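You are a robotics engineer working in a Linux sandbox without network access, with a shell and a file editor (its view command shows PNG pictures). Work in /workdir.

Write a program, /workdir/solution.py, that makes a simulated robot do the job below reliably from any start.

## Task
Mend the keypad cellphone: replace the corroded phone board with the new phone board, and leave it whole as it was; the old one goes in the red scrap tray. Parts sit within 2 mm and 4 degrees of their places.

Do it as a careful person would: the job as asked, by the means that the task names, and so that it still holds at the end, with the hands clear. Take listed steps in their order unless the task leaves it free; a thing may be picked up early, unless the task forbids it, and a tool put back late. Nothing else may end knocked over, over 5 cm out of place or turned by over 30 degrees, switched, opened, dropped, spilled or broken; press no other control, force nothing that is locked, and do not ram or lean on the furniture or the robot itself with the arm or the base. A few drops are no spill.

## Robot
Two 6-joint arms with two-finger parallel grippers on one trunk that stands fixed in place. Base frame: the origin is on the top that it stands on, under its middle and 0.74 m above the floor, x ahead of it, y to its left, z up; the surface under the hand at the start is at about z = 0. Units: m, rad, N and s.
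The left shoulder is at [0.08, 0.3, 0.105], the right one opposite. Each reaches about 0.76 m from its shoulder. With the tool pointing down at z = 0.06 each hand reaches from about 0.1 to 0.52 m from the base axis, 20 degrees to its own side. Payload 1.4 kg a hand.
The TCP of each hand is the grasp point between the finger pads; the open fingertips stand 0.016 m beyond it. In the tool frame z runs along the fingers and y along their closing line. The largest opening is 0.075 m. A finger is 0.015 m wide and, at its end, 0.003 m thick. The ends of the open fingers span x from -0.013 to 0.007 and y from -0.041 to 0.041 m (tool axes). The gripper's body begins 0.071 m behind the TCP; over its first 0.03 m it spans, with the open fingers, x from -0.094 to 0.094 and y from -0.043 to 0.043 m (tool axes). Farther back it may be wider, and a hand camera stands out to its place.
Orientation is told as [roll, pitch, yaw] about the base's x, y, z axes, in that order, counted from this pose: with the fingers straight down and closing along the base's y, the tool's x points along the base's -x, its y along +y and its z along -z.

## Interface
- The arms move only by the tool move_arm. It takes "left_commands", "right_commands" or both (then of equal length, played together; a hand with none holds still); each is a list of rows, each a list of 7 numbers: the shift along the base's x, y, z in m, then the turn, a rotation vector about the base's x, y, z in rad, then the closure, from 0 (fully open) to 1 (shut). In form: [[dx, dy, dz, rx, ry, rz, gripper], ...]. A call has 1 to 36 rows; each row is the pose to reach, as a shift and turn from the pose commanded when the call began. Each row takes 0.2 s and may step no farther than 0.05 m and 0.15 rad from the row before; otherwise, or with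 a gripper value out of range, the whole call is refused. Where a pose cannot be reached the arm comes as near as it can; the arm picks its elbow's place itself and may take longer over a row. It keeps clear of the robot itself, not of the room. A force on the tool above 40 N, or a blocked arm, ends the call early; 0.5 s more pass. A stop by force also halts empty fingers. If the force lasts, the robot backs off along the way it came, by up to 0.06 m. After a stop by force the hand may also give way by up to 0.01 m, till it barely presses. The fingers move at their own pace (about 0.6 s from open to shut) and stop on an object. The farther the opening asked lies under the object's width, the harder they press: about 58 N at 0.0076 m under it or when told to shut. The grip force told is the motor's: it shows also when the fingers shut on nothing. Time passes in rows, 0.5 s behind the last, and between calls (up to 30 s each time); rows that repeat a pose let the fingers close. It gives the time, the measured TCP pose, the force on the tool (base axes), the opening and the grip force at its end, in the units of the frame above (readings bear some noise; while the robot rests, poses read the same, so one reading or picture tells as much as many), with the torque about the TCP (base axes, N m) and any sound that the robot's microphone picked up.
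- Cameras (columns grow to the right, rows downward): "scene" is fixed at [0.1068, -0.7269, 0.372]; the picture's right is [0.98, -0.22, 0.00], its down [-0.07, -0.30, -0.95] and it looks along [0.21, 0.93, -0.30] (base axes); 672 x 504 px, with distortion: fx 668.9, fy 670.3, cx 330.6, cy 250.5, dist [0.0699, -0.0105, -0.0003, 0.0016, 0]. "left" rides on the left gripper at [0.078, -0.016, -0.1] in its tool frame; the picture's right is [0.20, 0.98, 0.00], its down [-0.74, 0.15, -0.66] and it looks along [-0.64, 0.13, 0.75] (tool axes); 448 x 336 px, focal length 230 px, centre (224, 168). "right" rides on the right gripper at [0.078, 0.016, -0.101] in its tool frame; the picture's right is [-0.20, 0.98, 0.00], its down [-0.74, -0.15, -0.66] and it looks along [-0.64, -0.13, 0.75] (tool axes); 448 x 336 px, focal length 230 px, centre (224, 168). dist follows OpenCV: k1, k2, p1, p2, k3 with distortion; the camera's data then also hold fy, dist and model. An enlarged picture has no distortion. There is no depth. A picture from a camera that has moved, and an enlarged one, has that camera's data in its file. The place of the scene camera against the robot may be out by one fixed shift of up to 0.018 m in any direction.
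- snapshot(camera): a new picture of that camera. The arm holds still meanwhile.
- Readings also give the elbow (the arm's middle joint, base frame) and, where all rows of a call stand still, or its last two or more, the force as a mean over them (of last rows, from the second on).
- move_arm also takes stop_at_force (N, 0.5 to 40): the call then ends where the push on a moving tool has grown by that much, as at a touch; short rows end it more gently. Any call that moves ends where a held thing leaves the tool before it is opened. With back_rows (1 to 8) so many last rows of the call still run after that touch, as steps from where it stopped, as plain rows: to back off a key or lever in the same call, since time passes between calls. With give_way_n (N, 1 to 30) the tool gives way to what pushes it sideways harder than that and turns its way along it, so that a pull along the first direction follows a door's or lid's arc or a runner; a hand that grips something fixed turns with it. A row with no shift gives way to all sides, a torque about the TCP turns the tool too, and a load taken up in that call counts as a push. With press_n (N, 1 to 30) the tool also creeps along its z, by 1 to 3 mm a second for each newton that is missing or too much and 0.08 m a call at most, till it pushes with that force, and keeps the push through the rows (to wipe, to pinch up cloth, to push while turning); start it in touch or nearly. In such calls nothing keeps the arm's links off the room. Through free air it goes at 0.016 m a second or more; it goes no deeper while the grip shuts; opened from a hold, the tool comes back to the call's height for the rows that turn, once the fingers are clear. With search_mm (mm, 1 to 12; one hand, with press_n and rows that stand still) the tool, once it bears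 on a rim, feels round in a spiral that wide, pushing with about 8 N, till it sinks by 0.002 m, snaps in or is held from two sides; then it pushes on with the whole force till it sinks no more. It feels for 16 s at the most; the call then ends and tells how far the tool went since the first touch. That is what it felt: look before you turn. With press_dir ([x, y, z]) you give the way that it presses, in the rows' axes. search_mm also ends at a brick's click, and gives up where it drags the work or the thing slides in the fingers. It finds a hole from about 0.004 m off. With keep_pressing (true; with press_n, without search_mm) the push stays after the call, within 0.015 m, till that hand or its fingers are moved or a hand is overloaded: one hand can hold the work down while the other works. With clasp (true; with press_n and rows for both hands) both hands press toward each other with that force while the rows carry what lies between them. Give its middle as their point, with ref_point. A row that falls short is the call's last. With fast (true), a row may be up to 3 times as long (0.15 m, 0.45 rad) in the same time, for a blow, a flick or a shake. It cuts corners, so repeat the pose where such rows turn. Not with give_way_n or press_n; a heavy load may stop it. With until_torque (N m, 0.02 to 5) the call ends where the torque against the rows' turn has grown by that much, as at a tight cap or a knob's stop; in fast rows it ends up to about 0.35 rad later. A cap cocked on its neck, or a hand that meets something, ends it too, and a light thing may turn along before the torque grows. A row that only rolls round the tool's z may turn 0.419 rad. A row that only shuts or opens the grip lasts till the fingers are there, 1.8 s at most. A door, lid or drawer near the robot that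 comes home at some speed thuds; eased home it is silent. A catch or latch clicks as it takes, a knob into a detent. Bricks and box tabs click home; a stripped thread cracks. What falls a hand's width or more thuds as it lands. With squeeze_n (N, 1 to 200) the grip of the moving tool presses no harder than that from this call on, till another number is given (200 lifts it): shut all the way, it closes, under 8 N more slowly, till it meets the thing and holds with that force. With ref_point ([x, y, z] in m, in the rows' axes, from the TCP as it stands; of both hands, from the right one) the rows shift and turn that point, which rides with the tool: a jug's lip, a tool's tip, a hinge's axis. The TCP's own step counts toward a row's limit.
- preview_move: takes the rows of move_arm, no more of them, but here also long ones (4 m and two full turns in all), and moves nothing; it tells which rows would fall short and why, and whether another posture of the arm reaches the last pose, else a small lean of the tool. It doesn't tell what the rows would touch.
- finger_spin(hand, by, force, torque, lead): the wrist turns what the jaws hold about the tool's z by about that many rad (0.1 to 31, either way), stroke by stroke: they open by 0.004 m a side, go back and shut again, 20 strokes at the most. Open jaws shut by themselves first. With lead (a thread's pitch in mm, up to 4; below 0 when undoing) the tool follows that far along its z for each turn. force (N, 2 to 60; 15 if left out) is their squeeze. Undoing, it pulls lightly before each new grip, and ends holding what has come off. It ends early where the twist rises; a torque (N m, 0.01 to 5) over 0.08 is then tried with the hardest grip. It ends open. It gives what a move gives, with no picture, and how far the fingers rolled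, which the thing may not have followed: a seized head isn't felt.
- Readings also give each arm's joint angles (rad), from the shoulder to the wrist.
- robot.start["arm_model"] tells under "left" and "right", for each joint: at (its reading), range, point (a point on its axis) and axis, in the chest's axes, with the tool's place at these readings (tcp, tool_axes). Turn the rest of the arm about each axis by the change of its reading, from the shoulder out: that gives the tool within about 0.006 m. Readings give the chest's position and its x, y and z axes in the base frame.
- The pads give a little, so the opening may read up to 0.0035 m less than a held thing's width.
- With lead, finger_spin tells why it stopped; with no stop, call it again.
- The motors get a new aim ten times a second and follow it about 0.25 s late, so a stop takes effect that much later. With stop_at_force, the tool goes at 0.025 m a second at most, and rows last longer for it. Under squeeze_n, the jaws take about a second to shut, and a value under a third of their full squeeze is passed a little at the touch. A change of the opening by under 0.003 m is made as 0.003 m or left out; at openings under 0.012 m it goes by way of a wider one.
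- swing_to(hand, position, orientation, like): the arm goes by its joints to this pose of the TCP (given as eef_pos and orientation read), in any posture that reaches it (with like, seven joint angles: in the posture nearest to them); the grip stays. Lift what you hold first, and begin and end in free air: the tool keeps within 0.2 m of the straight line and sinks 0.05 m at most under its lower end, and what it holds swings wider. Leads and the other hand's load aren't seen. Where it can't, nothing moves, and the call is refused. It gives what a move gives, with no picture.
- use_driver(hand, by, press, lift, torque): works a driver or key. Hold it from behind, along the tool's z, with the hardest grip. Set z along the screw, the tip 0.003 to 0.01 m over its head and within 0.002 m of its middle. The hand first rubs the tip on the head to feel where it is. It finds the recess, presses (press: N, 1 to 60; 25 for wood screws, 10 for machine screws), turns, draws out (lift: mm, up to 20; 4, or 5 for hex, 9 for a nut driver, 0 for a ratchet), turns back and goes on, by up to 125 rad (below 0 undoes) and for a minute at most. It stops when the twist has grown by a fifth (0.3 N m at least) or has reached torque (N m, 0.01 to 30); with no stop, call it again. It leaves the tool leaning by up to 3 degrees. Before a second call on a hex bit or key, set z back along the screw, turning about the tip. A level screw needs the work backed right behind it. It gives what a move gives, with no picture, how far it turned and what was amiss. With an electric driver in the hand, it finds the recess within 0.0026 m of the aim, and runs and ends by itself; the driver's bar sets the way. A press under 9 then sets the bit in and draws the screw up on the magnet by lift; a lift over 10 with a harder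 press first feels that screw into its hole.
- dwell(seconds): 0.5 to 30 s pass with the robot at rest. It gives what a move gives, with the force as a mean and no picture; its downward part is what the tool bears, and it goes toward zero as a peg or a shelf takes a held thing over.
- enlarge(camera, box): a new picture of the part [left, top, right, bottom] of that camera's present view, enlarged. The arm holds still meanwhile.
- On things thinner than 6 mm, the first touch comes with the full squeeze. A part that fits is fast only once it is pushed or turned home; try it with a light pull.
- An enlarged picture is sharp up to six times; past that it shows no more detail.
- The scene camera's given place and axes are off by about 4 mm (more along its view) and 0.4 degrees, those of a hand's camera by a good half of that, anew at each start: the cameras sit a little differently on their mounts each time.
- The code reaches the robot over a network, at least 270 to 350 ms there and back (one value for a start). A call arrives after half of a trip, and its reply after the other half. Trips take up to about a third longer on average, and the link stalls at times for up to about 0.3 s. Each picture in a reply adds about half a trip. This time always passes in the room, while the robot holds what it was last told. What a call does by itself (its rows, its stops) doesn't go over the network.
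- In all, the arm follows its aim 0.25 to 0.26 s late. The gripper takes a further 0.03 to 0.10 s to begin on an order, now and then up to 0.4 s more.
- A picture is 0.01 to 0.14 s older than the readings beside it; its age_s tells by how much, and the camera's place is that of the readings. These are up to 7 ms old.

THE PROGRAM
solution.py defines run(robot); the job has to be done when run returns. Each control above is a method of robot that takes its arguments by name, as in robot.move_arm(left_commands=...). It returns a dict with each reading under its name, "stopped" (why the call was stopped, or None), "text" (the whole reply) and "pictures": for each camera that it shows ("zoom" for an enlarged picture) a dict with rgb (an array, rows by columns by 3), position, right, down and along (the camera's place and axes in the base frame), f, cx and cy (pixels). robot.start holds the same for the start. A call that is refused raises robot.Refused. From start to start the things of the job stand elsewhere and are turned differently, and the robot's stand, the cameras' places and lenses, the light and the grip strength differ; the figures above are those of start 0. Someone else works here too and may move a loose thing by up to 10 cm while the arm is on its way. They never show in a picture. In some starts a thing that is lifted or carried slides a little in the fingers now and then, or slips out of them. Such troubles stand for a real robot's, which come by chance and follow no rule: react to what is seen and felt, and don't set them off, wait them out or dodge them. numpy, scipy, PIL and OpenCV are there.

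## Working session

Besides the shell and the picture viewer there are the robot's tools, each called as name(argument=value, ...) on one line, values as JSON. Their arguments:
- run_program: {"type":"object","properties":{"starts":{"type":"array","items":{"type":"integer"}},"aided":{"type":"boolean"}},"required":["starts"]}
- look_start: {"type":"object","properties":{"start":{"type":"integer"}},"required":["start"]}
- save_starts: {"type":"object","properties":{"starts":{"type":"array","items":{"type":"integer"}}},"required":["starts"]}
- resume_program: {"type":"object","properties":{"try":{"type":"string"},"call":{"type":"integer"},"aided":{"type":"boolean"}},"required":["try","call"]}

Start 0 reads:
t: 0.0
left_eef_pos: [0.3991, 0.2926, 0.1065]
left_orientation: [-0.019, 0.002, 0.007]
left_wrist_force: [0.3, -0.1, -0.8]
left_ft_torque: [0.01, -0.03, 0.01]
left_grip_width: 0.075
left_grip_force: 0.0
left_joint angles: [0.01, 0.435, 0.0, 1.368, 1.34, 1.552, 0.017]
left_elbow: [0.1911, 0.2989, 0.345]
right_eef_pos: [0.3993, -0.2952, 0.1232]
right_orientation: [0.005, 0.009, -0.011]
right_wrist_force: [0.5, -0.1, -0.3]
right_ft_torque: [0.03, 0.01, 0.02]
right_grip_width: 0.075
right_grip_force: 0.0
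right_joint angles: [0.009, 0.445, 0.0, 1.286, 1.417, 1.566, 0.019]
right_elbow: [0.1939, -0.2989, 0.343]
chest position: [0.0001, -0.0, 0.1049]
chest axes: [[1.0, 0.0, 0.0], [0.0, 1.0, 0.0], [0.0, 0.0, 1.0]]
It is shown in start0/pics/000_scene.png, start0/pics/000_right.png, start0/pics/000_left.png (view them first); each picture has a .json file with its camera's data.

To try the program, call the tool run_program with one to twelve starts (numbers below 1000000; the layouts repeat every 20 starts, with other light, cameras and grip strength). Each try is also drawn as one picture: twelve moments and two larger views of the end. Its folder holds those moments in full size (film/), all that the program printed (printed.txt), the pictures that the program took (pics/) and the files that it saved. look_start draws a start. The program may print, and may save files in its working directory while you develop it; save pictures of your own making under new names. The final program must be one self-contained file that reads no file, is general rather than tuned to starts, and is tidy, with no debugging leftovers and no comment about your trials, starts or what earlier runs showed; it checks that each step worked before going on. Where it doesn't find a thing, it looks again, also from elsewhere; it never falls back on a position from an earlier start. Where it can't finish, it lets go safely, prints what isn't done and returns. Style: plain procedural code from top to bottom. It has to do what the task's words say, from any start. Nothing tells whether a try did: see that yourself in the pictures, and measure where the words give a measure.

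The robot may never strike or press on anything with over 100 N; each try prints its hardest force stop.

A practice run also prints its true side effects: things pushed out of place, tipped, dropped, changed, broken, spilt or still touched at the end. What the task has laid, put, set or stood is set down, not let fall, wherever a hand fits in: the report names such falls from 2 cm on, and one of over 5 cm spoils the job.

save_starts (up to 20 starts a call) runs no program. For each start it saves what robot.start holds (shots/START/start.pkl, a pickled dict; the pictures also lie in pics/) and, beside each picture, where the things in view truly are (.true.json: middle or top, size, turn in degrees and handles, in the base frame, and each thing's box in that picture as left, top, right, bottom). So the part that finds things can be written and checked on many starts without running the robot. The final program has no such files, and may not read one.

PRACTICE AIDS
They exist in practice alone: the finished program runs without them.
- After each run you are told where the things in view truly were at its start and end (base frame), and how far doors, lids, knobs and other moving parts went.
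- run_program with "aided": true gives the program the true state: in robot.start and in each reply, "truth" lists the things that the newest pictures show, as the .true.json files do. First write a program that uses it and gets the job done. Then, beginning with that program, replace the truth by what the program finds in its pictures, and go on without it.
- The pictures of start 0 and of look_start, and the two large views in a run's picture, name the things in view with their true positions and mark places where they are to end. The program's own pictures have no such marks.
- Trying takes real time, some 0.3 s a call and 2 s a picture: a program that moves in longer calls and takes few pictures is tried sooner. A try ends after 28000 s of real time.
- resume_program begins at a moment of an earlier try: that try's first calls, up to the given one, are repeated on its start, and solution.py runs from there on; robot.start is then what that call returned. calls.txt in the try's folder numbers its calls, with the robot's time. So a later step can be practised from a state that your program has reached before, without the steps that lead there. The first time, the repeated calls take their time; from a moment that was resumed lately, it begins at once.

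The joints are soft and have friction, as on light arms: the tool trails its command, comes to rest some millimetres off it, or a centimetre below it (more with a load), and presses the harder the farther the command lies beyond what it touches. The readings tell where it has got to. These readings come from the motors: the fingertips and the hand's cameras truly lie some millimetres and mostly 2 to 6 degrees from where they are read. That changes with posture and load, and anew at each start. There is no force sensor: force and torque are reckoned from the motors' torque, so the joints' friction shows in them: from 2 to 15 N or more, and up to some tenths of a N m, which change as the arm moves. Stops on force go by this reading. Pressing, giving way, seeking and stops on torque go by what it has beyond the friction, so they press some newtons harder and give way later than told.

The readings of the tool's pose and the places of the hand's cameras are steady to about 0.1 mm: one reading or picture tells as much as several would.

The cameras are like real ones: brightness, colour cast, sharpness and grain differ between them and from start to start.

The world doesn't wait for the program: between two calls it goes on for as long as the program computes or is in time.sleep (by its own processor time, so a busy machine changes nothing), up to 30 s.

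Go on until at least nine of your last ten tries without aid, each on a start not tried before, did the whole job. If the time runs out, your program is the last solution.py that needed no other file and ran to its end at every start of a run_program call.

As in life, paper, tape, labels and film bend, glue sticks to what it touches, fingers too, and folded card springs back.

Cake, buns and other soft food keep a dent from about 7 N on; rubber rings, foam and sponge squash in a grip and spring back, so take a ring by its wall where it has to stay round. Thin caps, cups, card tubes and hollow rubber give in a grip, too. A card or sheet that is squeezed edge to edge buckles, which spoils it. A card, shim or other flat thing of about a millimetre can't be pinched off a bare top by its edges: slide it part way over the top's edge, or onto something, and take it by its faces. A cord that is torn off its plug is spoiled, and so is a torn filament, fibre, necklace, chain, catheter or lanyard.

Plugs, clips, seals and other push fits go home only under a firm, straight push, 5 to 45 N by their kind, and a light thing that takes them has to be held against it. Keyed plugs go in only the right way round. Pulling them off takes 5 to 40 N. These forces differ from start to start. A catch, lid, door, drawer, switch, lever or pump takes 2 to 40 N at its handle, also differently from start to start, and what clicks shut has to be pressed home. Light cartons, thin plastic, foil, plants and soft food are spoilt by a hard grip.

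```bash
cd /workdir; ls -laR . | head -50; cat start0/pics/*.json; nproc; free -g; python3 -V
```

```text
.:
total 16
drwxr-xr-x  4 agent agent 4096 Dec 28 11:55 .
drwxr-xr-x 22 root  root  4096 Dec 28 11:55 ..
drwxr-xr-x  2 agent agent 4096 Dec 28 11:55 pics
drwxr-xr-x  3 agent agent 4096 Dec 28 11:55 start0

./pics:
total 8
drwxr-xr-x 2 agent agent 4096 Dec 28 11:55 .
drwxr-xr-x 4 agent agent 4096 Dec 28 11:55 ..

./start0:
total 12
drwxr-xr-x 3 agent agent 4096 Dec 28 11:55 .
drwxr-xr-x 4 agent agent 4096 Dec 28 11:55 ..
drwxr-xr-x 2 agent agent 4096 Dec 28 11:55 pics

./start0/pics:
total 792
drwxr-xr-x 2 agent agent   4096 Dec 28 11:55 .
drwxr-xr-x 3 agent agent   4096 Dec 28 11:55 ..
-rw-r--r-- 1 agent agent    199 Jan  1  1970 000_left.json
-rw-r--r-- 1 agent agent 160741 Jan  1  1970 000_left.png
-rw-r--r-- 1 agent agent    199 Jan  1  1970 000_right.json
-rw-r--r-- 1 agent agent 191664 Jan  1  1970 000_right.png
-rw-r--r-- 1 agent agent    277 Jan  1  1970 000_scene.json
-rw-r--r-- 1 agent agent 433098 Jan  1  1970 000_scene.png
{"position": [0.3205, 0.2777, 0.2081], "right": [-0.2097, 0.9776, -0.0197], "down": [0.7385, 0.1715, 0.6521], "along": [0.6409, 0.1221, -0.7579], "f": 230.2, "cx": 224.0, "cy": 168.0, "age_s": 0.095}{"position": [0.3223, -0.2779, 0.2245], "right": [0.2138, 0.9769, 0.0029], "down": [0.7422, -0.1644, 0.6497], "along": [0.6351, -0.1367, -0.7602], "f": 230.2, "cx": 224.0, "cy": 168.0, "age_s": 0.09}{"position": [0.1068, -0.7269, 0.372], "right": [0.9762, -0.2169, 0.0], "down": [-0.0658, -0.2962, -0.9528], "along": [0.2067, 0.9302, -0.3035], "f": 668.9, "cx": 330.6, "cy": 250.5, "fy": 670.3, "dist": [0.0699, -0.0105, -0.0003, 0.0016, 0], "model": "radial", "age_s": 0.092}2
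               total        used        free      shared  buff/cache   available
Mem:               3           0           3           0           0           3
Swap:              0           0           0
Python 3.13.15
```

View /workdir/start0/pics/000_scene.png

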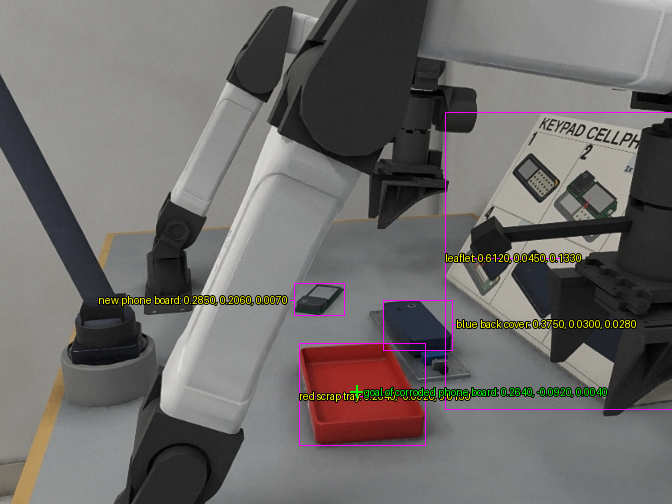

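View /workdir/start0/pics/000_right.png

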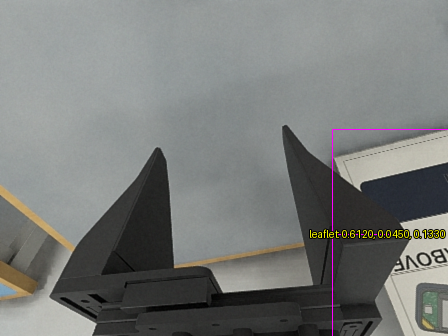

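View /workdir/start0/pics/000_left.png

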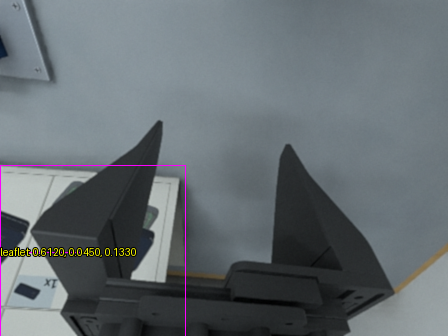

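save_starts(starts=[0,1,2,3,4,5,6,7,8,9,10,11,12,13,14,15,16,17,18,19])

```text
shots/0: start.pkl, pics/000_scene.true.json, pics/000_right.true.json, pics/000_left.true.json
shots/1: start.pkl, pics/000_scene.true.json, pics/000_right.true.json, pics/000_left.true.json
shots/2: start.pkl, pics/000_scene.true.json, pics/000_right.true.json, pics/000_left.true.json
shots/3: start.pkl, pics/000_scene.true.json, pics/000_right.true.json, pics/000_left.true.json
shots/4: start.pkl, pics/000_scene.true.json, pics/000_right.true.json, pics/000_left.true.json
shots/5: start.pkl, pics/000_scene.true.json, pics/000_right.true.json, pics/000_left.true.json
shots/6: start.pkl, pics/000_scene.true.json, pics/000_right.true.json, pics/000_left.true.json
shots/7: start.pkl, pics/000_scene.true.json, pics/000_right.true.json, pics/000_left.true.json
shots/8: start.pkl, pics/000_scene.true.json, pics/000_right.true.json, pics/000_left.true.json
shots/9: start.pkl, pics/000_scene.true.json, pics/000_right.true.json, pics/000_left.true.json
shots/10: start.pkl, pics/000_scene.true.json, pics/000_right.true.json, pics/000_left.true.json
shots/11: start.pkl, pics/000_scene.true.json, pics/000_right.true.json, pics/000_left.true.json
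shots/12: start.pkl, pics/000_scene.true.json, pics/000_right.true.json, pics/000_left.true.json
shots/13: start.pkl, pics/000_scene.true.json, pics/000_right.true.json, pics/000_left.true.json
shots/14: start.pkl, pics/000_scene.true.json, pics/000_right.true.json, pics/000_left.true.json
shots/15: start.pkl, pics/000_scene.true.json, pics/000_right.true.json, pics/000_left.true.json
shots/16: start.pkl, pics/000_scene.true.json, pics/000_right.true.json, pics/000_left.true.json
shots/17: start.pkl, pics/000_scene.true.json, pics/000_right.true.json, pics/000_left.true.json
shots/18: start.pkl, pics/000_scene.true.json, pics/000_right.true.json, pics/000_left.true.json
shots/19: start.pkl, pics/000_scene.true.json, pics/000_right.true.json, pics/000_left.true.json
```

look_start(start=1)

```text
t: 0.0
left_eef_pos: [0.3969, 0.2927, 0.1195]
left_orientation: [-0.021, 0.007, 0.009]
left_wrist_force: [-0.4, 0.4, -0.4]
left_ft_torque: [0.0, 0.0, 0.04]
left_grip_width: 0.075
left_grip_force: 0.0
left_joint angles: [0.009, 0.433, 0.0, 1.319, 1.396, 1.55, 0.019]
left_elbow: [0.1911, 0.2991, 0.3447]
right_eef_pos: [0.3989, -0.2924, 0.1224]
right_orientation: [0.023, 0.012, -0.011]
right_wrist_force: [0.6, 0.5, 0.3]
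right_ft_torque: [0.03, 0.0, 0.03]
right_grip_width: 0.075
right_grip_force: 0.1
right_joint angles: [0.009, 0.447, 0.0, 1.288, 1.417, 1.548, 0.019]
right_elbow: [0.194, -0.299, 0.3428]
chest position: [-0.0001, -0.0, 0.1049]
chest axes: [[1.0, 0.0, 0.0], [0.0, 1.0, 0.0], [0.0, 0.0, 1.0]]
pictures: runs/002_start1/pics/000_scene.png, runs/002_start1/pics/000_right.png, runs/002_start1/pics/000_left.png
```

```bash
cd /workdir; ls shots/0 shots/0/pics; cat shots/0/pics/*.true.json; echo; python3 -c "
import pickle
d=pickle.load(open('shots/0/start.pkl','rb'))
for k,v in d.items():
    if k=='pictures':
        for c,p in v.items(): print(c,{a:(b if a!='rgb' else b.shape) for a,b in p.items()})
    else: print(k,repr(v))
"; pip list 2>/dev/null
```

```text
shots/0:
pics
start.pkl

shots/0/pics:
000_left.json
000_left.png
000_left.true.json
000_right.json
000_right.png
000_right.true.json
000_scene.json
000_scene.png
000_scene.true.json
{"time_s": 0.0, "things": [{"name": "new phone board", "centre": [0.285, 0.206, 0.007], "size": [0.114, 0.045, 0.013], "yaw": 59.0, "tilt": 0, "foot_top_z": [0.0, 0.013]}, {"name": "blue back cover", "centre": [0.375, 0.03, 0.028], "size": [0.124, 0.054, 0.014], "yaw": -90.0, "tilt": 0, "foot_top_z": [0.021, 0.035]}, {"name": "scrap", "top": [0.264, -0.092, 0.004], "size": [0.164, 0.104], "yaw": -95.0}, {"name": "red scrap tray", "centre": [0.264, -0.092, 0.013], "size": [0.17, 0.11, 0.025], "yaw": -95.0, "tilt": 0, "foot_top_z": [0.0, 0.025]}, {"name": "leaflet", "centre": [0.612, 0.045, 0.133], "size": [0.42, 0.193, 0.265], "yaw": -87.0, "tilt": 0, "foot_top_z": [0.0, 0.265], "box": [0, 165, 185, 336]}]}{"time_s": 0.0, "things": [{"name": "new phone board", "centre": [0.285, 0.206, 0.007], "size": [0.114, 0.045, 0.013], "yaw": 59.0, "tilt":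 0, "foot_top_z": [0.0, 0.013]}, {"name": "blue back cover", "centre": [0.375, 0.03, 0.028], "size": [0.124, 0.054, 0.014], "yaw": -90.0, "tilt": 0, "foot_top_z": [0.021, 0.035]}, {"name": "scrap", "top": [0.264, -0.092, 0.004], "size": [0.164, 0.104], "yaw": -95.0}, {"name": "red scrap tray", "centre": [0.264, -0.092, 0.013], "size": [0.17, 0.11, 0.025], "yaw": -95.0, "tilt": 0, "foot_top_z": [0.0, 0.025]}, {"name": "leaflet", "centre": [0.612, 0.045, 0.133], "size": [0.42, 0.193, 0.265], "yaw": -87.0, "tilt": 0, "foot_top_z": [0.0, 0.265], "box": [332, 129, 448, 336]}]}{"time_s": 0.0, "things": [{"name": "new phone board", "centre": [0.285, 0.206, 0.007], "size": [0.114, 0.045, 0.013], "yaw": 59.0, "tilt": 0, "foot_top_z": [0.0, 0.013], "box": [294, 283, 344, 315]}, {"name": "blue back cover", "centre": [0.375, 0.03, 0.028], "size": [0.124, 0.054, 0.014], "yaw": -90.0, "tilt": 0, "foot_top_z": [0.021, 0.035], "box": [383, 300, 452, 350]}, {"name": "scrap", "top": [0.264, -0.092, 0.004], "size": [0.164, 0.104], "yaw": -95.0}, {"name": "red scrap tray", "centre": [0.264, -0.092, 0.013], "size": [0.17, 0.11, 0.025], "yaw": -95.0, "tilt": 0, "foot_top_z": [0.0, 0.025], "box": [299, 343, 425, 445]}, {"name": "leaflet", "centre": [0.612, 0.045, 0.133], "size": [0.42, 0.193, 0.265], "yaw": -87.0, "tilt": 0, "foot_top_z": [0.0, 0.265], "box": [445, 112, 675, 409]}]}
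stopped None
text 't: 0.0\nleft_eef_pos: [0.3991, 0.2926, 0.1065]\nleft_orientation: [-0.019, 0.002, 0.007]\nleft_wrist_force: [0.3, -0.1, -0.8]\nleft_ft_torque: [0.01, -0.03, 0.01]\nleft_grip_width: 0.075\nleft_grip_force: 0.0\nleft_joint angles: [0.01, 0.435, 0.0, 1.368, 1.34, 1.552, 0.017]\nleft_elbow: [0.1911, 0.2989, 0.345]\nright_eef_pos: [0.3993, -0.2952, 0.1232]\nright_orientation: [0.005, 0.009, -0.011]\nright_wrist_force: [0.5, -0.1, -0.3]\nright_ft_torque: [0.03, 0.01, 0.02]\nright_grip_width: 0.075\nright_grip_force: 0.0\nright_joint angles: [0.009, 0.445, 0.0, 1.286, 1.417, 1.566, 0.019]\nright_elbow: [0.1939, -0.2989, 0.343]\nchest position: [0.0001, -0.0, 0.1049]\nchest axes: [[1.0, 0.0, 0.0], [0.0, 1.0, 0.0], [0.0, 0.0, 1.0]]'
t 0.0
left_eef_pos [0.3991, 0.2926, 0.1065]
left_orientation [-0.019, 0.002, 0.007]
left_wrist_force [0.3, -0.1, -0.8]
left_ft_torque [0.01, -0.03, 0.01]
left_grip_width 0.075
left_grip_force 0.0
left_joint angles [0.01, 0.435, 0.0, 1.368, 1.34, 1.552, 0.017]
left_elbow [0.1911, 0.2989, 0.345]
right_eef_pos [0.3993, -0.2952, 0.1232]
right_orientation [0.005, 0.009, -0.011]
right_wrist_force [0.5, -0.1, -0.3]
right_ft_torque [0.03, 0.01, 0.02]
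right_grip_width 0.075
right_grip_force 0.0
right_joint angles [0.009, 0.445, 0.0, 1.286, 1.417, 1.566, 0.019]
right_elbow [0.1939, -0.2989, 0.343]
chest position [0.0001, -0.0, 0.1049]
chest axes [[1.0, 0.0, 0.0], [0.0, 1.0, 0.0], [0.0, 0.0, 1.0]]
scene {'position': array([ 0.1068, -0.7269,  0.372 ]), 'right': array([ 0.9762, -0.2169,  0.    ]), 'down': array([-0.0658, -0.2962, -0.9528]), 'along': array([ 0.2067,  0.9302, -0.3035]), 'f': 668.9, 'cx': 330.6, 'cy': 250.5, 'fy': 670.3, 'dist': array([ 0.0699, -0.0105, -0.0003,  0.0016,  0.    ]), 'model': 'radial', 'age_s': 0.092, 'rgb': (504, 672, 3)}
right {'position': array([ 0.3223, -0.2779,  0.2245]), 'right': array([0.2138, 0.9769, 0.0029]), 'down': array([ 0.7422, -0.1644,  0.6497]), 'along': array([ 0.6351, -0.1367, -0.7602]), 'f': 230.2, 'cx': 224.0, 'cy': 168.0, 'age_s': 0.09, 'rgb': (336, 448, 3)}
left {'position': array([0.3205, 0.2777, 0.2081]), 'right': array([-0.2097,  0.9776, -0.0197]), 'down': array([0.7385, 0.1715, 0.6521]), 'along': array([ 0.6409,  0.1221, -0.7579]), 'f': 230.2, 'cx': 224.0, 'cy': 168.0, 'age_s': 0.095, 'rgb': (336, 448, 3)}
arm_model {'left': {'at': [0.01012, 0.43441, 0.0, 1.36834, 1.33971, 1.55107, 0.01745], 'range': [[-2.58309, 3.01942], [-1.53589, 2.05949], [0.0, 0.0], [0.03491, 3.05433], [-1.53589, 1.53589], [0.03491, 3.10669], [-2.05949, 2.05949]], 'point': [[0.06, 0.3, -0.0409], [0.08, 0.2998, 0.0], [0.08, 0.2998, 0.0], [0.1911, 0.2987, 0.2395], [0.4433, 0.2961, 0.2416], [0.4828, 0.2957, 0.1676], [0.4432, 0.2954, 0.1323]], 'axis': [[0.0, 0.0, -1.0], [0.0101, 1.0, 0.0], [0.0, 0.0, 0.0], [0.0101, 1.0, 0.0], [0.0101, 1.0, 0.0], [1.0, -0.0101, -0.0007], [0.0009, 0.0198, 0.9998]], 'slides': [False, False, False, False, False, False, False], 'tcp': [0.3991, 0.2925, 0.0014], 'tool_axes':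 [[-1.0, -0.0074, 0.0011], [-0.0074, 0.9998, -0.0198], [-0.0009, -0.0198, -0.9998]]}, 'right': {'at': [0.00873, 0.44558, 0.0, 1.28648, 1.41738, 1.56539, 0.01902], 'range': [[-2.58309, 3.01942], [-1.53589, 2.05949], [0.0, 0.0], [0.03491, 3.05433], [-1.53589, 1.53589], [0.03491, 3.10669], [-2.05949, 2.05949]], 'point': [[0.06, -0.3, -0.0409], [0.08, -0.2998, 0.0], [0.08, -0.2998, 0.0], [0.1938, -0.2988, 0.2383], [0.4452, -0.2966, 0.2581], [0.4841, -0.2963, 0.1838], [0.4443, -0.2964, 0.1488]], 'axis': [[0.0, 0.0, 1.0], [-0.0088, 1.0, 0.0], [0.0, 0.0, 0.0], [-0.0088, 1.0, 0.0], [-0.0088, 1.0, 0.0], [-0.9999, -0.0088, 0.0079], [-0.008, 0.0053, -1.0]], 'slides': [False, False, False, False, False, False, False], 'tcp': [0.3993, -0.2953, 0.0182], 'tool_axes': [[-0.9999, 0.0103, 0.008], [0.0103, 0.9999, 0.0053], [-0.008, 0.0053, -1.0]]}}
```

View /workdir/runs/002_start1/pics/000_scene.png

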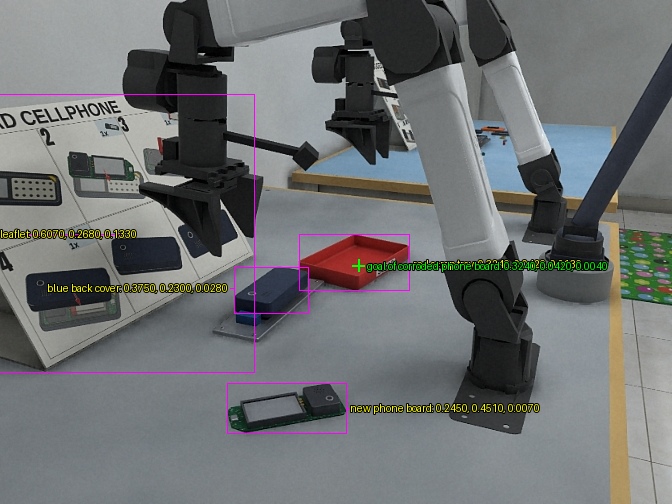

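```bash
cd /workdir; python3 -c "
import pickle,json,numpy as np,cv2
ims=[]
for s in range(20):
    d=pickle.load(open(f'shots/{s}/start.pkl','rb'))
    t=json.load(open(f'shots/{s}/pics/000_scene.true.json'))
    print(s,'cam',d['pictures']['scene']['position'],d['pictures']['scene']['along'],d['pictures']['scene']['f'],'L',d['left_eef_pos'],'R',d['right_eef_pos'])
    for th in t['things']:
        if th['name']=='scrap':continue
        print('    ',th['name'],th.get('centre'),th['size'],th['yaw'],th.get('box'))
    im=d['pictures']['scene']['rgb'][:,:,::-1].copy()
    cv2.putText(im,str(s),(10,30),0,1,(0,255,255),2)
    ims.append(im)
for k in range(5):
    cv2.imwrite(f'pics/m{k}.png',np.vstack([np.hstack(ims[4*k:4*k+2]),np.hstack(ims[4*k+2:4*k+4])]))
"; python3 -c "import cv2,scipy,numpy;print(cv2.__version__,scipy.__version__,numpy.__version__)"; python3 -c "import matplotlib; print('mpl')"; python3 -c "import mujoco"; which gcc g++
```

```text
0 cam [ 0.1068 -0.7269  0.372 ] [ 0.2067  0.9302 -0.3035] 668.9 L [0.3991, 0.2926, 0.1065] R [0.3993, -0.2952, 0.1232]
     new phone board [0.285, 0.206, 0.007] [0.114, 0.045, 0.013] 59.0 [294, 283, 344, 315]
     blue back cover [0.375, 0.03, 0.028] [0.124, 0.054, 0.014] -90.0 [383, 300, 452, 350]
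     red scrap tray [0.264, -0.092, 0.013] [0.17, 0.11, 0.025] -95.0 [299, 343, 425, 445]
     leaflet [0.612, 0.045, 0.133] [0.42, 0.193, 0.265] -87.0 [445, 112, 675, 409]
1 cam [-0.0046  0.9288  0.3563] [ 0.3646 -0.8718 -0.3273] 630.9 L [0.3969, 0.2927, 0.1195] R [0.3989, -0.2924, 0.1224]
     new phone board [0.245, 0.451, 0.007] [0.114, 0.045, 0.013] 40.0 [227, 383, 346, 433]
     blue back cover [0.375, 0.23, 0.028] [0.124, 0.054, 0.014] -90.0 [234, 267, 308, 313]
     leaflet [0.607, 0.268, 0.133] [0.42, 0.193, 0.265] -93.0 [-13, 94, 254, 372]
     red scrap tray [0.324, 0.042, 0.013] [0.17, 0.11, 0.025] -101.0 [299, 234, 409, 290]
2 cam [-0.5767 -0.7811  0.3764] [ 0.7899  0.5885 -0.1725] 668.9 L [0.3983, 0.292, 0.1113] R [0.4001, -0.2924, 0.1222]
     new phone board [0.318, 0.179, 0.007] [0.114, 0.045, 0.013] -8.0 [174, 316, 232, 334]
     blue back cover [0.375, -0.02, 0.028] [0.124, 0.054, 0.014] -90.0 [266, 312, 304, 331]
     red scrap tray [0.388, -0.221, 0.013] [0.17, 0.11, 0.025] -99.0 [359, 327, 453, 376]
     leaflet [0.608, -0.164, 0.133] [0.42, 0.193, 0.265] -93.0 [364, 188, 547, 356]
3 cam [-0.5013 -0.7367  0.6085] [ 0.6721  0.634  -0.3826] 668.9 L [0.4003, 0.2928, 0.1153] R [0.3996, -0.2932, 0.1223]
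     new phone board [0.352, 0.289, 0.007] [0.114, 0.045, 0.013] -114.0 [230, 255, 263, 283]
     blue back cover [0.375, 0.08, 0.028] [0.124, 0.054, 0.014] -90.0 [294, 270, 355, 302]
     red scrap tray [0.254, -0.14, 0.013] [0.17, 0.11, 0.025] -95.0 [312, 322, 428, 377]
     leaflet [0.585, 0.026, 0.133] [0.42, 0.193, 0.265] -87.0 [307, 132, 525, 322]
4 cam [0.1514 0.0914 0.9543] [ 0.1849 -0.1359 -0.9733] 632.6 L [0.4008, 0.2916, 0.1249] R [0.3972, -0.2925, 0.1286]
     new phone board [0.458, 0.208, 0.007] [0.114, 0.045, 0.013] -72.0 [113, 252, 180, 323]
     blue back cover [0.375, 0.08, 0.028] [0.124, 0.054, 0.014] -90.0 [201, 239, 287, 314]
     red scrap tray [0.281, -0.175, 0.013] [0.17, 0.11, 0.025] -65.0 [360, 167, 473, 294]
     leaflet [0.624, 0.06, 0.133] [0.42, 0.193, 0.265] -90.0 [-15, -10, 310, 270]
5 cam [ 0.1378 -0.729   0.4457] [ 0.134   0.9014 -0.4117] 668.9 L [0.3981, 0.2915, 0.1153] R [0.3991, -0.2914, 0.1226]
     new phone board [0.219, 0.069, 0.007] [0.114, 0.045, 0.013] -112.0 [272, 275, 325, 324]
     blue back cover [0.375, 0.08, 0.028] [0.124, 0.054, 0.014] -90.0 [383, 249, 440, 299]
     red scrap tray [0.344, -0.132, 0.013] [0.17, 0.11, 0.025] -67.0 [350, 316, 520, 438]
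     leaflet [0.58, 0.052, 0.133] [0.42, 0.193, 0.265] -86.0 [439, 94, 675, 379]
6 cam [ 0.0012 -0.7185  0.3735] [ 0.3812  0.8594 -0.3408] 668.9 L [0.3976, 0.2916, 0.1157] R [0.3995, -0.2927, 0.1227]
     new phone board [0.338, 0.173, 0.007] [0.114, 0.045, 0.013] -110.0 [288, 255, 307, 289]
     blue back cover [0.375, -0.02, 0.028] [0.124, 0.054, 0.014] -90.0 [335, 278, 414, 329]
     red scrap tray [0.315, -0.221, 0.013] [0.17, 0.11, 0.025] -93.0 [332, 345, 509, 477]
     leaflet [0.589, -0.021, 0.133] [0.42, 0.193, 0.265] -81.0 [364, 83, 675, 381]
7 cam [-0.4023 -0.5803  0.3103] [ 0.7043  0.6955 -0.1423] 585.2 L [0.3998, 0.2924, 0.1154] R [0.3998, -0.2929, 0.1228]
     new phone board [0.164, 0.22, 0.007] [0.114, 0.045, 0.013] 3.0 [196, 341, 262, 359]
     blue back cover [0.325, 0.18, 0.028] [0.124, 0.054, 0.014] -90.0 [282, 311, 346, 336]
     red scrap tray [0.363, -0.11, 0.013] [0.17, 0.11, 0.025] -70.0 [398, 339, 488, 378]
     leaflet [0.572, 0.105, 0.133] [0.42, 0.193, 0.265] -90.0 [320, 187, 546, 340]
8 cam [0.0884 0.7463 0.3233] [ 0.2787 -0.9347 -0.2207] 668.9 L [0.3995, 0.2927, 0.1165] R [0.3997, -0.2926, 0.1225]
     new phone board [0.385, 0.203, 0.007] [0.114, 0.045, 0.013] -13.0 [161, 408, 269, 458]
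     blue back cover [0.325, 0.08, 0.028] [0.124, 0.054, 0.014] -90.0 [267, 342, 344, 399]
     red scrap tray [0.334, -0.162, 0.013] [0.17, 0.11, 0.025] -115.0 [290, 291, 416, 346]
     leaflet [0.562, 0.086, 0.133] [0.42, 0.193, 0.265] -90.0 [-13, 141, 262, 472]
9 cam [-0.4064  0.5239  0.4756] [ 0.784  -0.5049 -0.3611] 668.9 L [0.3992, 0.2924, 0.1171] R [0.3078, -0.2928, 0.1246]
     new phone board [0.151, 0.175, 0.007] [0.114, 0.045, 0.013] -121.0 [287, 412, 365, 443]
     blue back cover [0.275, 0.08, 0.028] [0.124, 0.054, 0.014] -90.0 [279, 321, 372, 368]
     red scrap tray [0.252, -0.135, 0.013] [0.17, 0.11, 0.025] -110.0 [391, 294, 524, 351]
     leaflet [0.471, -0.026, 0.133] [0.42, 0.193, 0.265] -88.0 [178, 118, 448, 342]
10 cam [-0.5249 -0.5178  0.3971] [ 0.8225  0.5227 -0.2242] 584.8 L [0.3985, 0.2921, 0.1108] R [0.3982, -0.2919, 0.122]
     new phone board [0.192, 0.173, 0.007] [0.114, 0.045, 0.013] 102.0 [187, 333, 251, 351]
     blue back cover [0.375, -0.02, 0.028] [0.124, 0.054, 0.014] -90.0 [329, 305, 398, 333]
     red scrap tray [0.444, -0.309, 0.013] [0.17, 0.11, 0.025] -97.0 [489, 322, 596, 380]
     leaflet [0.56, 0.076, 0.133] [0.42, 0.193, 0.265] -102.0 [271, 169, 462, 334]
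11 cam [0.0752 0.8105 0.3639] [ 0.2473 -0.9221 -0.2977] 601.5 L [0.3994, 0.2935, 0.1166] R [0.3996, -0.2933, 0.1234]
     new phone board [0.242, 0.236, 0.007] [0.114, 0.045, 0.013] 6.0 [261, 388, 365, 423]
     blue back cover [0.375, 0.08, 0.028] [0.124, 0.054, 0.014] -90.0 [219, 296, 285, 343]
     red scrap tray [0.292, -0.183, 0.013] [0.17, 0.11, 0.025] -113.0 [300, 250, 389, 299]
     leaflet [0.592, 0.136, 0.133] [0.42, 0.193, 0.265] -94.0 [-14, 128, 228, 432]
12 cam [-0.1038  0.8322  0.4709] [ 0.3567 -0.8229 -0.4422] 608.2 L [0.395, 0.2919, 0.1201] R [0.3992, -0.2924, 0.1225]
     new phone board [0.177, 0.367, 0.007] [0.114, 0.045, 0.013] -109.0 [222, 388, 320, 457]
     blue back cover [0.275, 0.13, 0.028] [0.124, 0.054, 0.014] -90.0 [255, 260, 323, 312]
     red scrap tray [0.258, -0.156, 0.013] [0.17, 0.11, 0.025] -68.0 [368, 201, 401, 250]
     leaflet [0.513, 0.053, 0.133] [0.42, 0.193, 0.265] -89.0 [41, 70, 291, 325]
13 cam [-0.0655  0.7127  0.3946] [ 0.4141 -0.8389 -0.3532] 668.9 L [0.3998, 0.2924, 0.1147] R [0.4002, -0.293, 0.122]
     new phone board [0.238, 0.209, 0.007] [0.114, 0.045, 0.013] 74.0 [238, 373, 340, 438]
     blue back cover [0.325, 0.13, 0.028] [0.124, 0.054, 0.014] -90.0 [212, 307, 303, 369]
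     leaflet [0.522, 0.084, 0.133] [0.42, 0.193, 0.265] -89.0 [-12, 93, 291, 407]
     red scrap tray [0.317, -0.068, 0.013] [0.17, 0.11, 0.025] -101.0 [272, 267, 400, 322]
14 cam [0.1243 0.8999 0.4066] [ 0.1989 -0.9238 -0.3273] 611.1 L [0.3996, 0.2924, 0.1151] R [0.4, -0.2922, 0.1223]
     new phone board [0.227, 0.139, 0.007] [0.114, 0.045, 0.013] 25.0 [325, 335, 411, 364]
     blue back cover [0.375, 0.18, 0.028] [0.124, 0.054, 0.014] -90.0 [221, 313, 287, 367]
     leaflet [0.596, 0.24, 0.133] [0.42, 0.193, 0.265] -93.0 [-14, 152, 212, 478]
     red scrap tray [0.435, -0.097, 0.013] [0.17, 0.11, 0.025] -111.0 [221, 249, 323, 300]
15 cam [-0.2289 -0.5427  0.3528] [ 0.7217  0.6535 -0.2283] 668.9 L [0.3986, 0.2923, 0.1206] R [0.3981, -0.2933, 0.1263]
     new phone board [0.502, 0.358, 0.007] [0.114, 0.045, 0.013] 25.0 [212, 287, 260, 310]
     blue back cover [0.375, 0.08, 0.028] [0.124, 0.054, 0.014] -90.0 [253, 323, 342, 365]
     red scrap tray [0.362, -0.196, 0.013] [0.17, 0.11, 0.025] -126.0 [463, 376, 561, 483]
     leaflet [0.582, -0.051, 0.133] [0.42, 0.193, 0.265] -91.0 [313, 147, 641, 413]
16 cam [-0.3004 -0.4799  0.3808] [ 0.7763  0.5712 -0.2665] 668.9 L [0.3992, 0.2924, 0.1055] R [0.4007, -0.2926, 0.1222]
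     new phone board [0.374, 0.34, 0.007] [0.114, 0.045, 0.013] -58.0 [137, 296, 209, 313]
     blue back cover [0.375, 0.13, 0.028] [0.124, 0.054, 0.014] -90.0 [228, 301, 312, 337]
     leaflet [0.582, 0.183, 0.133] [0.42, 0.193, 0.265] -97.0 [208, 129, 450, 338]
     red scrap tray [0.328, -0.111, 0.013] [0.17, 0.11, 0.025] -124.0 [329, 342, 451, 434]
17 cam [-0.2616 -0.5448  0.5271] [ 0.648   0.6539 -0.3906] 668.9 L [0.3981, 0.2921, 0.1149] R [0.4003, -0.2924, 0.1218]
     new phone board [0.278, 0.13, 0.007] [0.114, 0.045, 0.013] -101.0 [242, 330, 301, 377]
     blue back cover [0.375, 0.13, 0.028] [0.124, 0.054, 0.014] -90.0 [282, 295, 358, 341]
     leaflet [0.553, 0.216, 0.133] [0.42, 0.193, 0.265] -98.0 [252, 119, 478, 345]
     red scrap tray [0.406, -0.123, 0.013] [0.17, 0.11, 0.025] -110.0 [400, 341, 540, 427]
18 cam [ 0.1047 -0.7239  0.3929] [ 0.2341  0.9166 -0.3241] 668.9 L [0.4003, 0.2922, 0.1151] R [0.3997, -0.2934, 0.1224]
     new phone board [0.304, 0.243, 0.007] [0.114, 0.045, 0.013] 60.0 [266, 267, 314, 297]
     blue back cover [0.375, 0.08, 0.028] [0.124, 0.054, 0.014] -90.0 [335, 280, 396, 328]
     red scrap tray [0.375, -0.116, 0.013] [0.17, 0.11, 0.025] -96.0 [355, 337, 490, 440]
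     leaflet [0.581, 0.064, 0.133] [0.42, 0.193, 0.265] -87.0 [386, 103, 675, 397]
19 cam [-0.2699 -0.5297  0.4328] [ 0.644   0.6925 -0.3253] 556.2 L [0.4005, 0.2924, 0.1154] R [0.4007, -0.2928, 0.1225]
     new phone board [0.28, 0.469, 0.007] [0.114, 0.045, 0.013] -173.0 [168, 260, 223, 283]
     blue back cover [0.375, 0.18, 0.028] [0.124, 0.054, 0.014] -90.0 [289, 274, 352, 307]
     leaflet [0.576, 0.218, 0.133] [0.42, 0.193, 0.265] -85.0 [279, 139, 473, 315]
     red scrap tray [0.302, -0.098, 0.013] [0.17, 0.11, 0.025] -57.0 [346, 338, 431, 397]
4.12.0 1.16.1 2.3.5Traceback (most recent call last):
  File "<string>", line 1, in <module>
    import matplotlib; print('mpl')
    ^^^^^^^^^^^^^^^^^
ModuleNotFoundError: No module named 'matplotlib'
which: no gcc in (/usr/local/sbin:/usr/local/bin:/usr/sbin:/usr/bin:/sbin:/bin)
which: no g++ in (/usr/local/sbin:/usr/local/bin:/usr/sbin:/usr/bin:/sbin:/bin)
```

View /workdir/pics/m0.png

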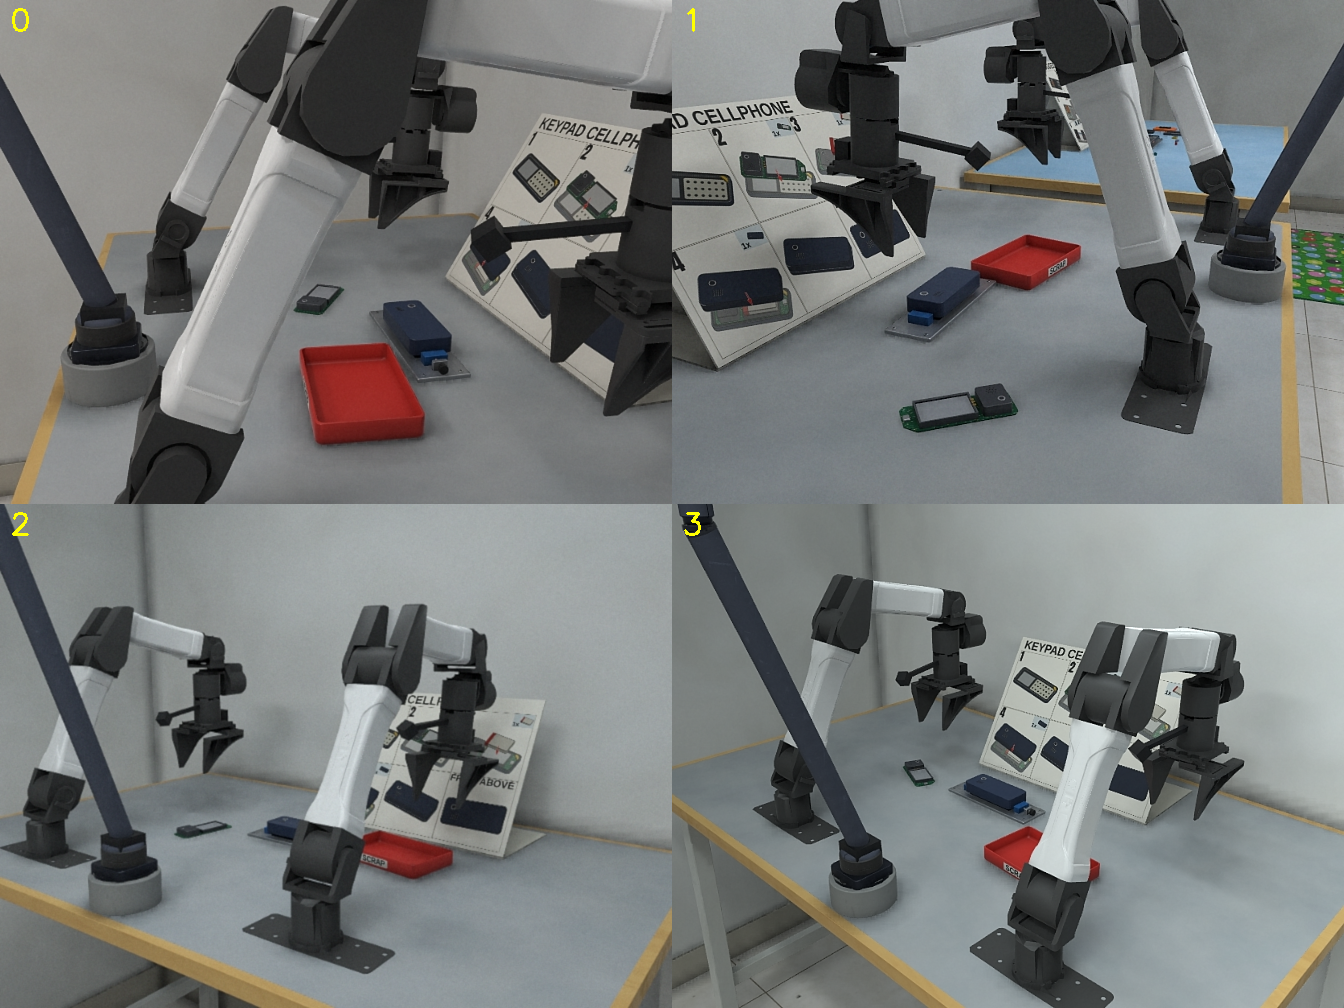

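```bash
cd /workdir; cat > solution.py <<'EOF'
import numpy as np, json
from scipy.spatial.transform import Rotation as Rot

def run(robot):
    s = robot.start
    tr = s['truth']
    print(tr)
    things = tr['things'] if isinstance(tr, dict) else tr
    T = {t['name']: t for t in things}
    # move arms up/back out of the way
    r = robot.move_arm(left_commands=[[-0.02*i,0.02*i,0.02*i,0,0,0,0] for i in range(1,7)],
                       right_commands=[[-0.02*i,-0.02*i,0.02*i,0,0,0,0] for i in range(1,7)])
    print(r['text']); print(list(r.keys()), list(r['pictures'].keys()))
    r = robot.snapshot(camera='scene')
    print(r['text']); print(list(r.keys()), list(r['pictures'].keys()))
    T = {t['name']: t for t in (r['truth']['things'] if isinstance(r['truth'], dict) else r['truth'])}
    print(T)
    for n in ['blue back cover','new phone board']:
        b = T[n]['box']
        cx,cy=(b[0]+b[2])/2,(b[1]+b[3])/2
        w=max(b[2]-b[0],(b[3]-b[1])*4/3)*0.85
        r = robot.enlarge(camera='scene', box=[cx-w,cy-w*.75,cx+w,cy+w*.75])
        print(r['text'], {k:(v if k!='rgb' else v.shape) for k,v in r['pictures']['zoom'].items()})
    b = T['leaflet']['box']
    b=[max(b[0],0),max(b[1],0),min(b[2],672),min(b[3],504)]
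    r = robot.enlarge(camera='scene', box=b)
    for i in range(2):
        for j in range(2):
            w=(b[2]-b[0])/2;h=(b[3]-b[1])/2
            r = robot.enlarge(camera='scene', box=[b[0]+i*w,b[1]+j*h,b[0]+(i+1)*w,b[1]+(j+1)*h])
EOF
```

```text
(no output)
```

run_program(starts=[15], aided=true)

```text
start 15: the program crashed; ended at 2 s after 2 calls; force stops 0; side effects: none; picture: runs/003_start15/film.png
truly, at the start (base frame, m): new phone board middle [0.502, 0.358, 0.007], turned 25.0 degrees; blue back cover middle [0.375, 0.08, 0.028], turned -90.0 degrees; scrap top [0.362, -0.196, 0.004], turned -126.0 degrees; red scrap tray middle [0.362, -0.196, 0.013], turned -126.0 degrees; leaflet middle [0.582, -0.051, 0.133], turned -91.0 degrees
truly, at the end (base frame, m): new phone board middle [0.502, 0.358, 0.007], turned 25.0 degrees; blue back cover middle [0.375, 0.08, 0.028], turned -90.0 degrees; scrap top [0.362, -0.196, 0.004], turned -126.0 degrees; red scrap tray middle [0.362, -0.196, 0.013], turned -126.0 degrees; leaflet middle [0.582, -0.051, 0.133], turned -91.0 degrees
ip_force: 0.0
left_joint angles: [-0.098, 0.305, 0.0, 1.342, 1.475, 1.553, -0.07]
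left_elbow: [0.1593, 0.3102, 0.3572]
right_eef_pos: [0.373, -0.3254, 0.1571]
right_orientation: [0.018, 0.009, -0.026]
right_wrist_force: [6.5, 0.2, 4.1]
right_ft_torque: [-0.02, -0.11, -0.05]
right_grip_width: 0.0749
right_grip_force: 0.1
right_joint angles: [-0.082, 0.354, 0.0, 1.278, 1.518, 1.555, -0.056]
right_elbow: [0.171, -0.309, 0.3532]
right hand out of reach, approached as far as the arm can: row 2 (row 2: joint 4 at its end (1 is at the shoulder); short by 0.013 m and 0.0 rad)
left joints allow a turn about the tool's z of: [1.92, -2.269]
right joints allow a turn about the tool's z of: [2.269, -2.094]
chest position: [0.0, 0.0, 0.1052]
chest axes: [[1.0, 0.0, 0.0], [0.0, 1.0, 0.0], [0.0, 0.0, 1.0]]
['stopped', 'text', 't', 'left_eef_pos', 'left_orientation', 'left_wrist_force', 'left_ft_torque', 'left_grip_width', 'left_grip_force', 'left_joint angles', 'left_elbow', 'right_eef_pos', 'right_orientation', 'right_wrist_force', 'right_ft_torque', 'right_grip_width', 'right_grip_force', 'right_joint angles', 'right_elbow', 'right hand out of reach, approached as far as the arm can', "left joints allow a turn about the tool's z of", "right joints allow a turn about the tool's z of", 'chest position', 'chest axes', 'truth', 'pictures'] []
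taken
['stopped', 'text', 'taken', 'truth', 'pictures'] ['scene']
{'new phone board': {'name': 'new phone board', 'centre': [0.502, 0.358, 0.007], 'size': [0.114, 0.045, 0.013], 'yaw': 25.0, 'tilt': 0, 'foot_top_z': [0.0, 0.013]}, 'blue back cover': {'name': 'blue back cover', 'centre': [0.375, 0.08, 0.028], 'size': [0.124, 0.054, 0.014], 'yaw': -90.0, 'tilt': 0, 'foot_top_z': [0.021, 0.035]}, 'scrap': {'name': 'scrap', 'top': [0.362, -0.196, 0.004], 'size': [0.164, 0.104], 'yaw': -126.0}, 'red scrap tray': {'name': 'red scrap tray', 'centre': [0.362, -0.196, 0.013], 'size': [0.17, 0.11, 0.025], 'yaw': -126.0, 'tilt': 0, 'foot_top_z': [0.0, 0.025]}, 'leaflet': {'name': 'leaflet', 'centre': [0.582, -0.051, 0.133], 'size': [0.42, 0.193, 0.265], 'yaw': -91.0, 'tilt': 0, 'foot_top_z': [0.0, 0.265]}}
Traceback (most recent call last):
  File "solution.py", line 19, in run
    b = T[n]['box']
        ~~~~^^^^^^^
KeyError: 'box'
```

```bash
cd /workdir; cat > solution.py <<'EOF'
import numpy as np, json
from scipy.spatial.transform import Rotation as Rot

def run(robot):
    s = robot.start
    r = robot.move_arm(left_commands=[[-0.01*i,0.03*i,0.003*i,0,0,0,0] for i in range(1,7)],
                       right_commands=[[-0.025*i,-0.04*i,0.003*i,0,0,0,0] for i in range(1,7)])
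    print(r['text']); print(list(r.keys()), list(r['pictures'].keys()))
    r = robot.snapshot(camera='scene')
    for b in [[212, 287, 260, 310],[253, 323, 342, 365]]:
        cx,cy=(b[0]+b[2])/2,(b[1]+b[3])/2
        w=max(b[2]-b[0],(b[3]-b[1])*4/3)*0.85
        r = robot.enlarge(camera='scene', box=[cx-w,cy-w*.75,cx+w,cy+w*.75])
        print(r['text'], {k:(v if k!='rgb' else v.shape) for k,v in r['pictures']['zoom'].items()})
    b = [313, 147, 641, 413]
    r = robot.enlarge(camera='scene', box=b)
    for i in range(2):
        for j in range(2):
            w=(b[2]-b[0])/2;h=(b[3]-b[1])/2
            r = robot.enlarge(camera='scene', box=[b[0]+i*w,b[1]+j*h,b[0]+(i+1)*w,b[1]+(j+1)*h])
            print(r['text'], {k:(v if k!='rgb' else v.shape) for k,v in r['pictures']['zoom'].items()})
EOF
```

```text
(no output)
```

run_program(starts=[15], aided=true)

```text
start 15: the program ran to its end; ended at 6 s after 9 calls; force stops 0; side effects: none; picture: runs/004_start15/film.png
truly, at the start (base frame, m): new phone board middle [0.502, 0.358, 0.007], turned 25.0 degrees; blue back cover middle [0.375, 0.08, 0.028], turned -90.0 degrees; scrap top [0.362, -0.196, 0.004], turned -126.0 degrees; red scrap tray middle [0.362, -0.196, 0.013], turned -126.0 degrees; leaflet middle [0.582, -0.051, 0.133], turned -91.0 degrees
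truly, at the end (base frame, m): new phone board middle [0.502, 0.358, 0.007], turned 25.0 degrees; blue back cover middle [0.375, 0.08, 0.028], turned -90.0 degrees; red scrap tray middle [0.362, -0.196, 0.013], turned -126.0 degrees
1, -2.618]
right joints allow a turn about the tool's z of: [2.967, -1.222]
chest position: [0.0, 0.0, 0.1052]
chest axes: [[1.0, 0.0, 0.0], [0.0, 1.0, 0.0], [0.0, 0.0, 1.0]]
['stopped', 'text', 't', 'left_eef_pos', 'left_orientation', 'left_wrist_force', 'left_ft_torque', 'left_grip_width', 'left_grip_force', 'left_joint angles', 'left_elbow', 'right_eef_pos', 'right_orientation', 'right_wrist_force', 'right_ft_torque', 'right_grip_width', 'right_grip_force', 'right_joint angles', 'right_elbow', "left joints allow a turn about the tool's z of", "right joints allow a turn about the tool's z of", 'chest position', 'chest axes', 'truth', 'pictures'] []
8.25 times; it has an f, cx and cy of its own {'position': array([-0.2289, -0.5427,  0.3528]), 'right': array([ 0.6712, -0.7413,  0.    ]), 'down': array([-0.1692, -0.1532, -0.9736]), 'along': array([ 0.7217,  0.6535, -0.2283]), 'f': 5521.6, 'cx': 1115.7, 'cy': -142.2, 'age_s': 0.034, 'rgb': (506, 672, 3)}
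4.45 times; it has an f, cx and cy of its own {'position': array([-0.2289, -0.5427,  0.3528]), 'right': array([ 0.6712, -0.7413,  0.    ]), 'down': array([-0.1692, -0.1532, -0.9736]), 'along': array([ 0.7217,  0.6535, -0.2283]), 'f': 2976.1, 'cx': 482.9, 'cy': -161.4, 'age_s': 0.034, 'rgb': (506, 672, 3)}
3.81 times; it has an f, cx and cy of its own {'position': array([-0.2289, -0.5427,  0.3528]), 'right': array([ 0.6712, -0.7413,  0.    ]), 'down': array([-0.1692, -0.1532, -0.9736]), 'along': array([ 0.7217,  0.6535, -0.2283]), 'f': 2551.8, 'cx': 91.5, 'cy': 393.3, 'age_s': 0.045, 'rgb': (506, 672, 3)}
3.82 times; it has an f, cx and cy of its own {'position': array([-0.2289, -0.5427,  0.3528]), 'right': array([ 0.6712, -0.7413,  0.    ]), 'down': array([-0.1692, -0.1532, -0.9736]), 'along': array([ 0.7217,  0.6535, -0.2283]), 'f': 2558.1, 'cx': 90.9, 'cy': -112.3, 'age_s': 0.049, 'rgb': (506, 672, 3)}
3.83 times; it has an f, cx and cy of its own {'position': array([-0.2289, -0.5427,  0.3528]), 'right': array([ 0.6712, -0.7413,  0.    ]), 'down': array([-0.1692, -0.1532, -0.9736]), 'along': array([ 0.7217,  0.6535, -0.2283]), 'f': 2561.2, 'cx': -527.3, 'cy': 393.2, 'age_s': 0.046, 'rgb': (506, 672, 3)}
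3.83 times; it has an f, cx and cy of its own {'position': array([-0.2289, -0.5427,  0.3528]), 'right': array([ 0.6712, -0.7413,  0.    ]), 'down': array([-0.1692, -0.1532, -0.9736]), 'along': array([ 0.7217,  0.6535, -0.2283]), 'f': 2564.2, 'cx': -527.7, 'cy': -111.3, 'age_s': 0.036, 'rgb': (506, 672, 3)}
```

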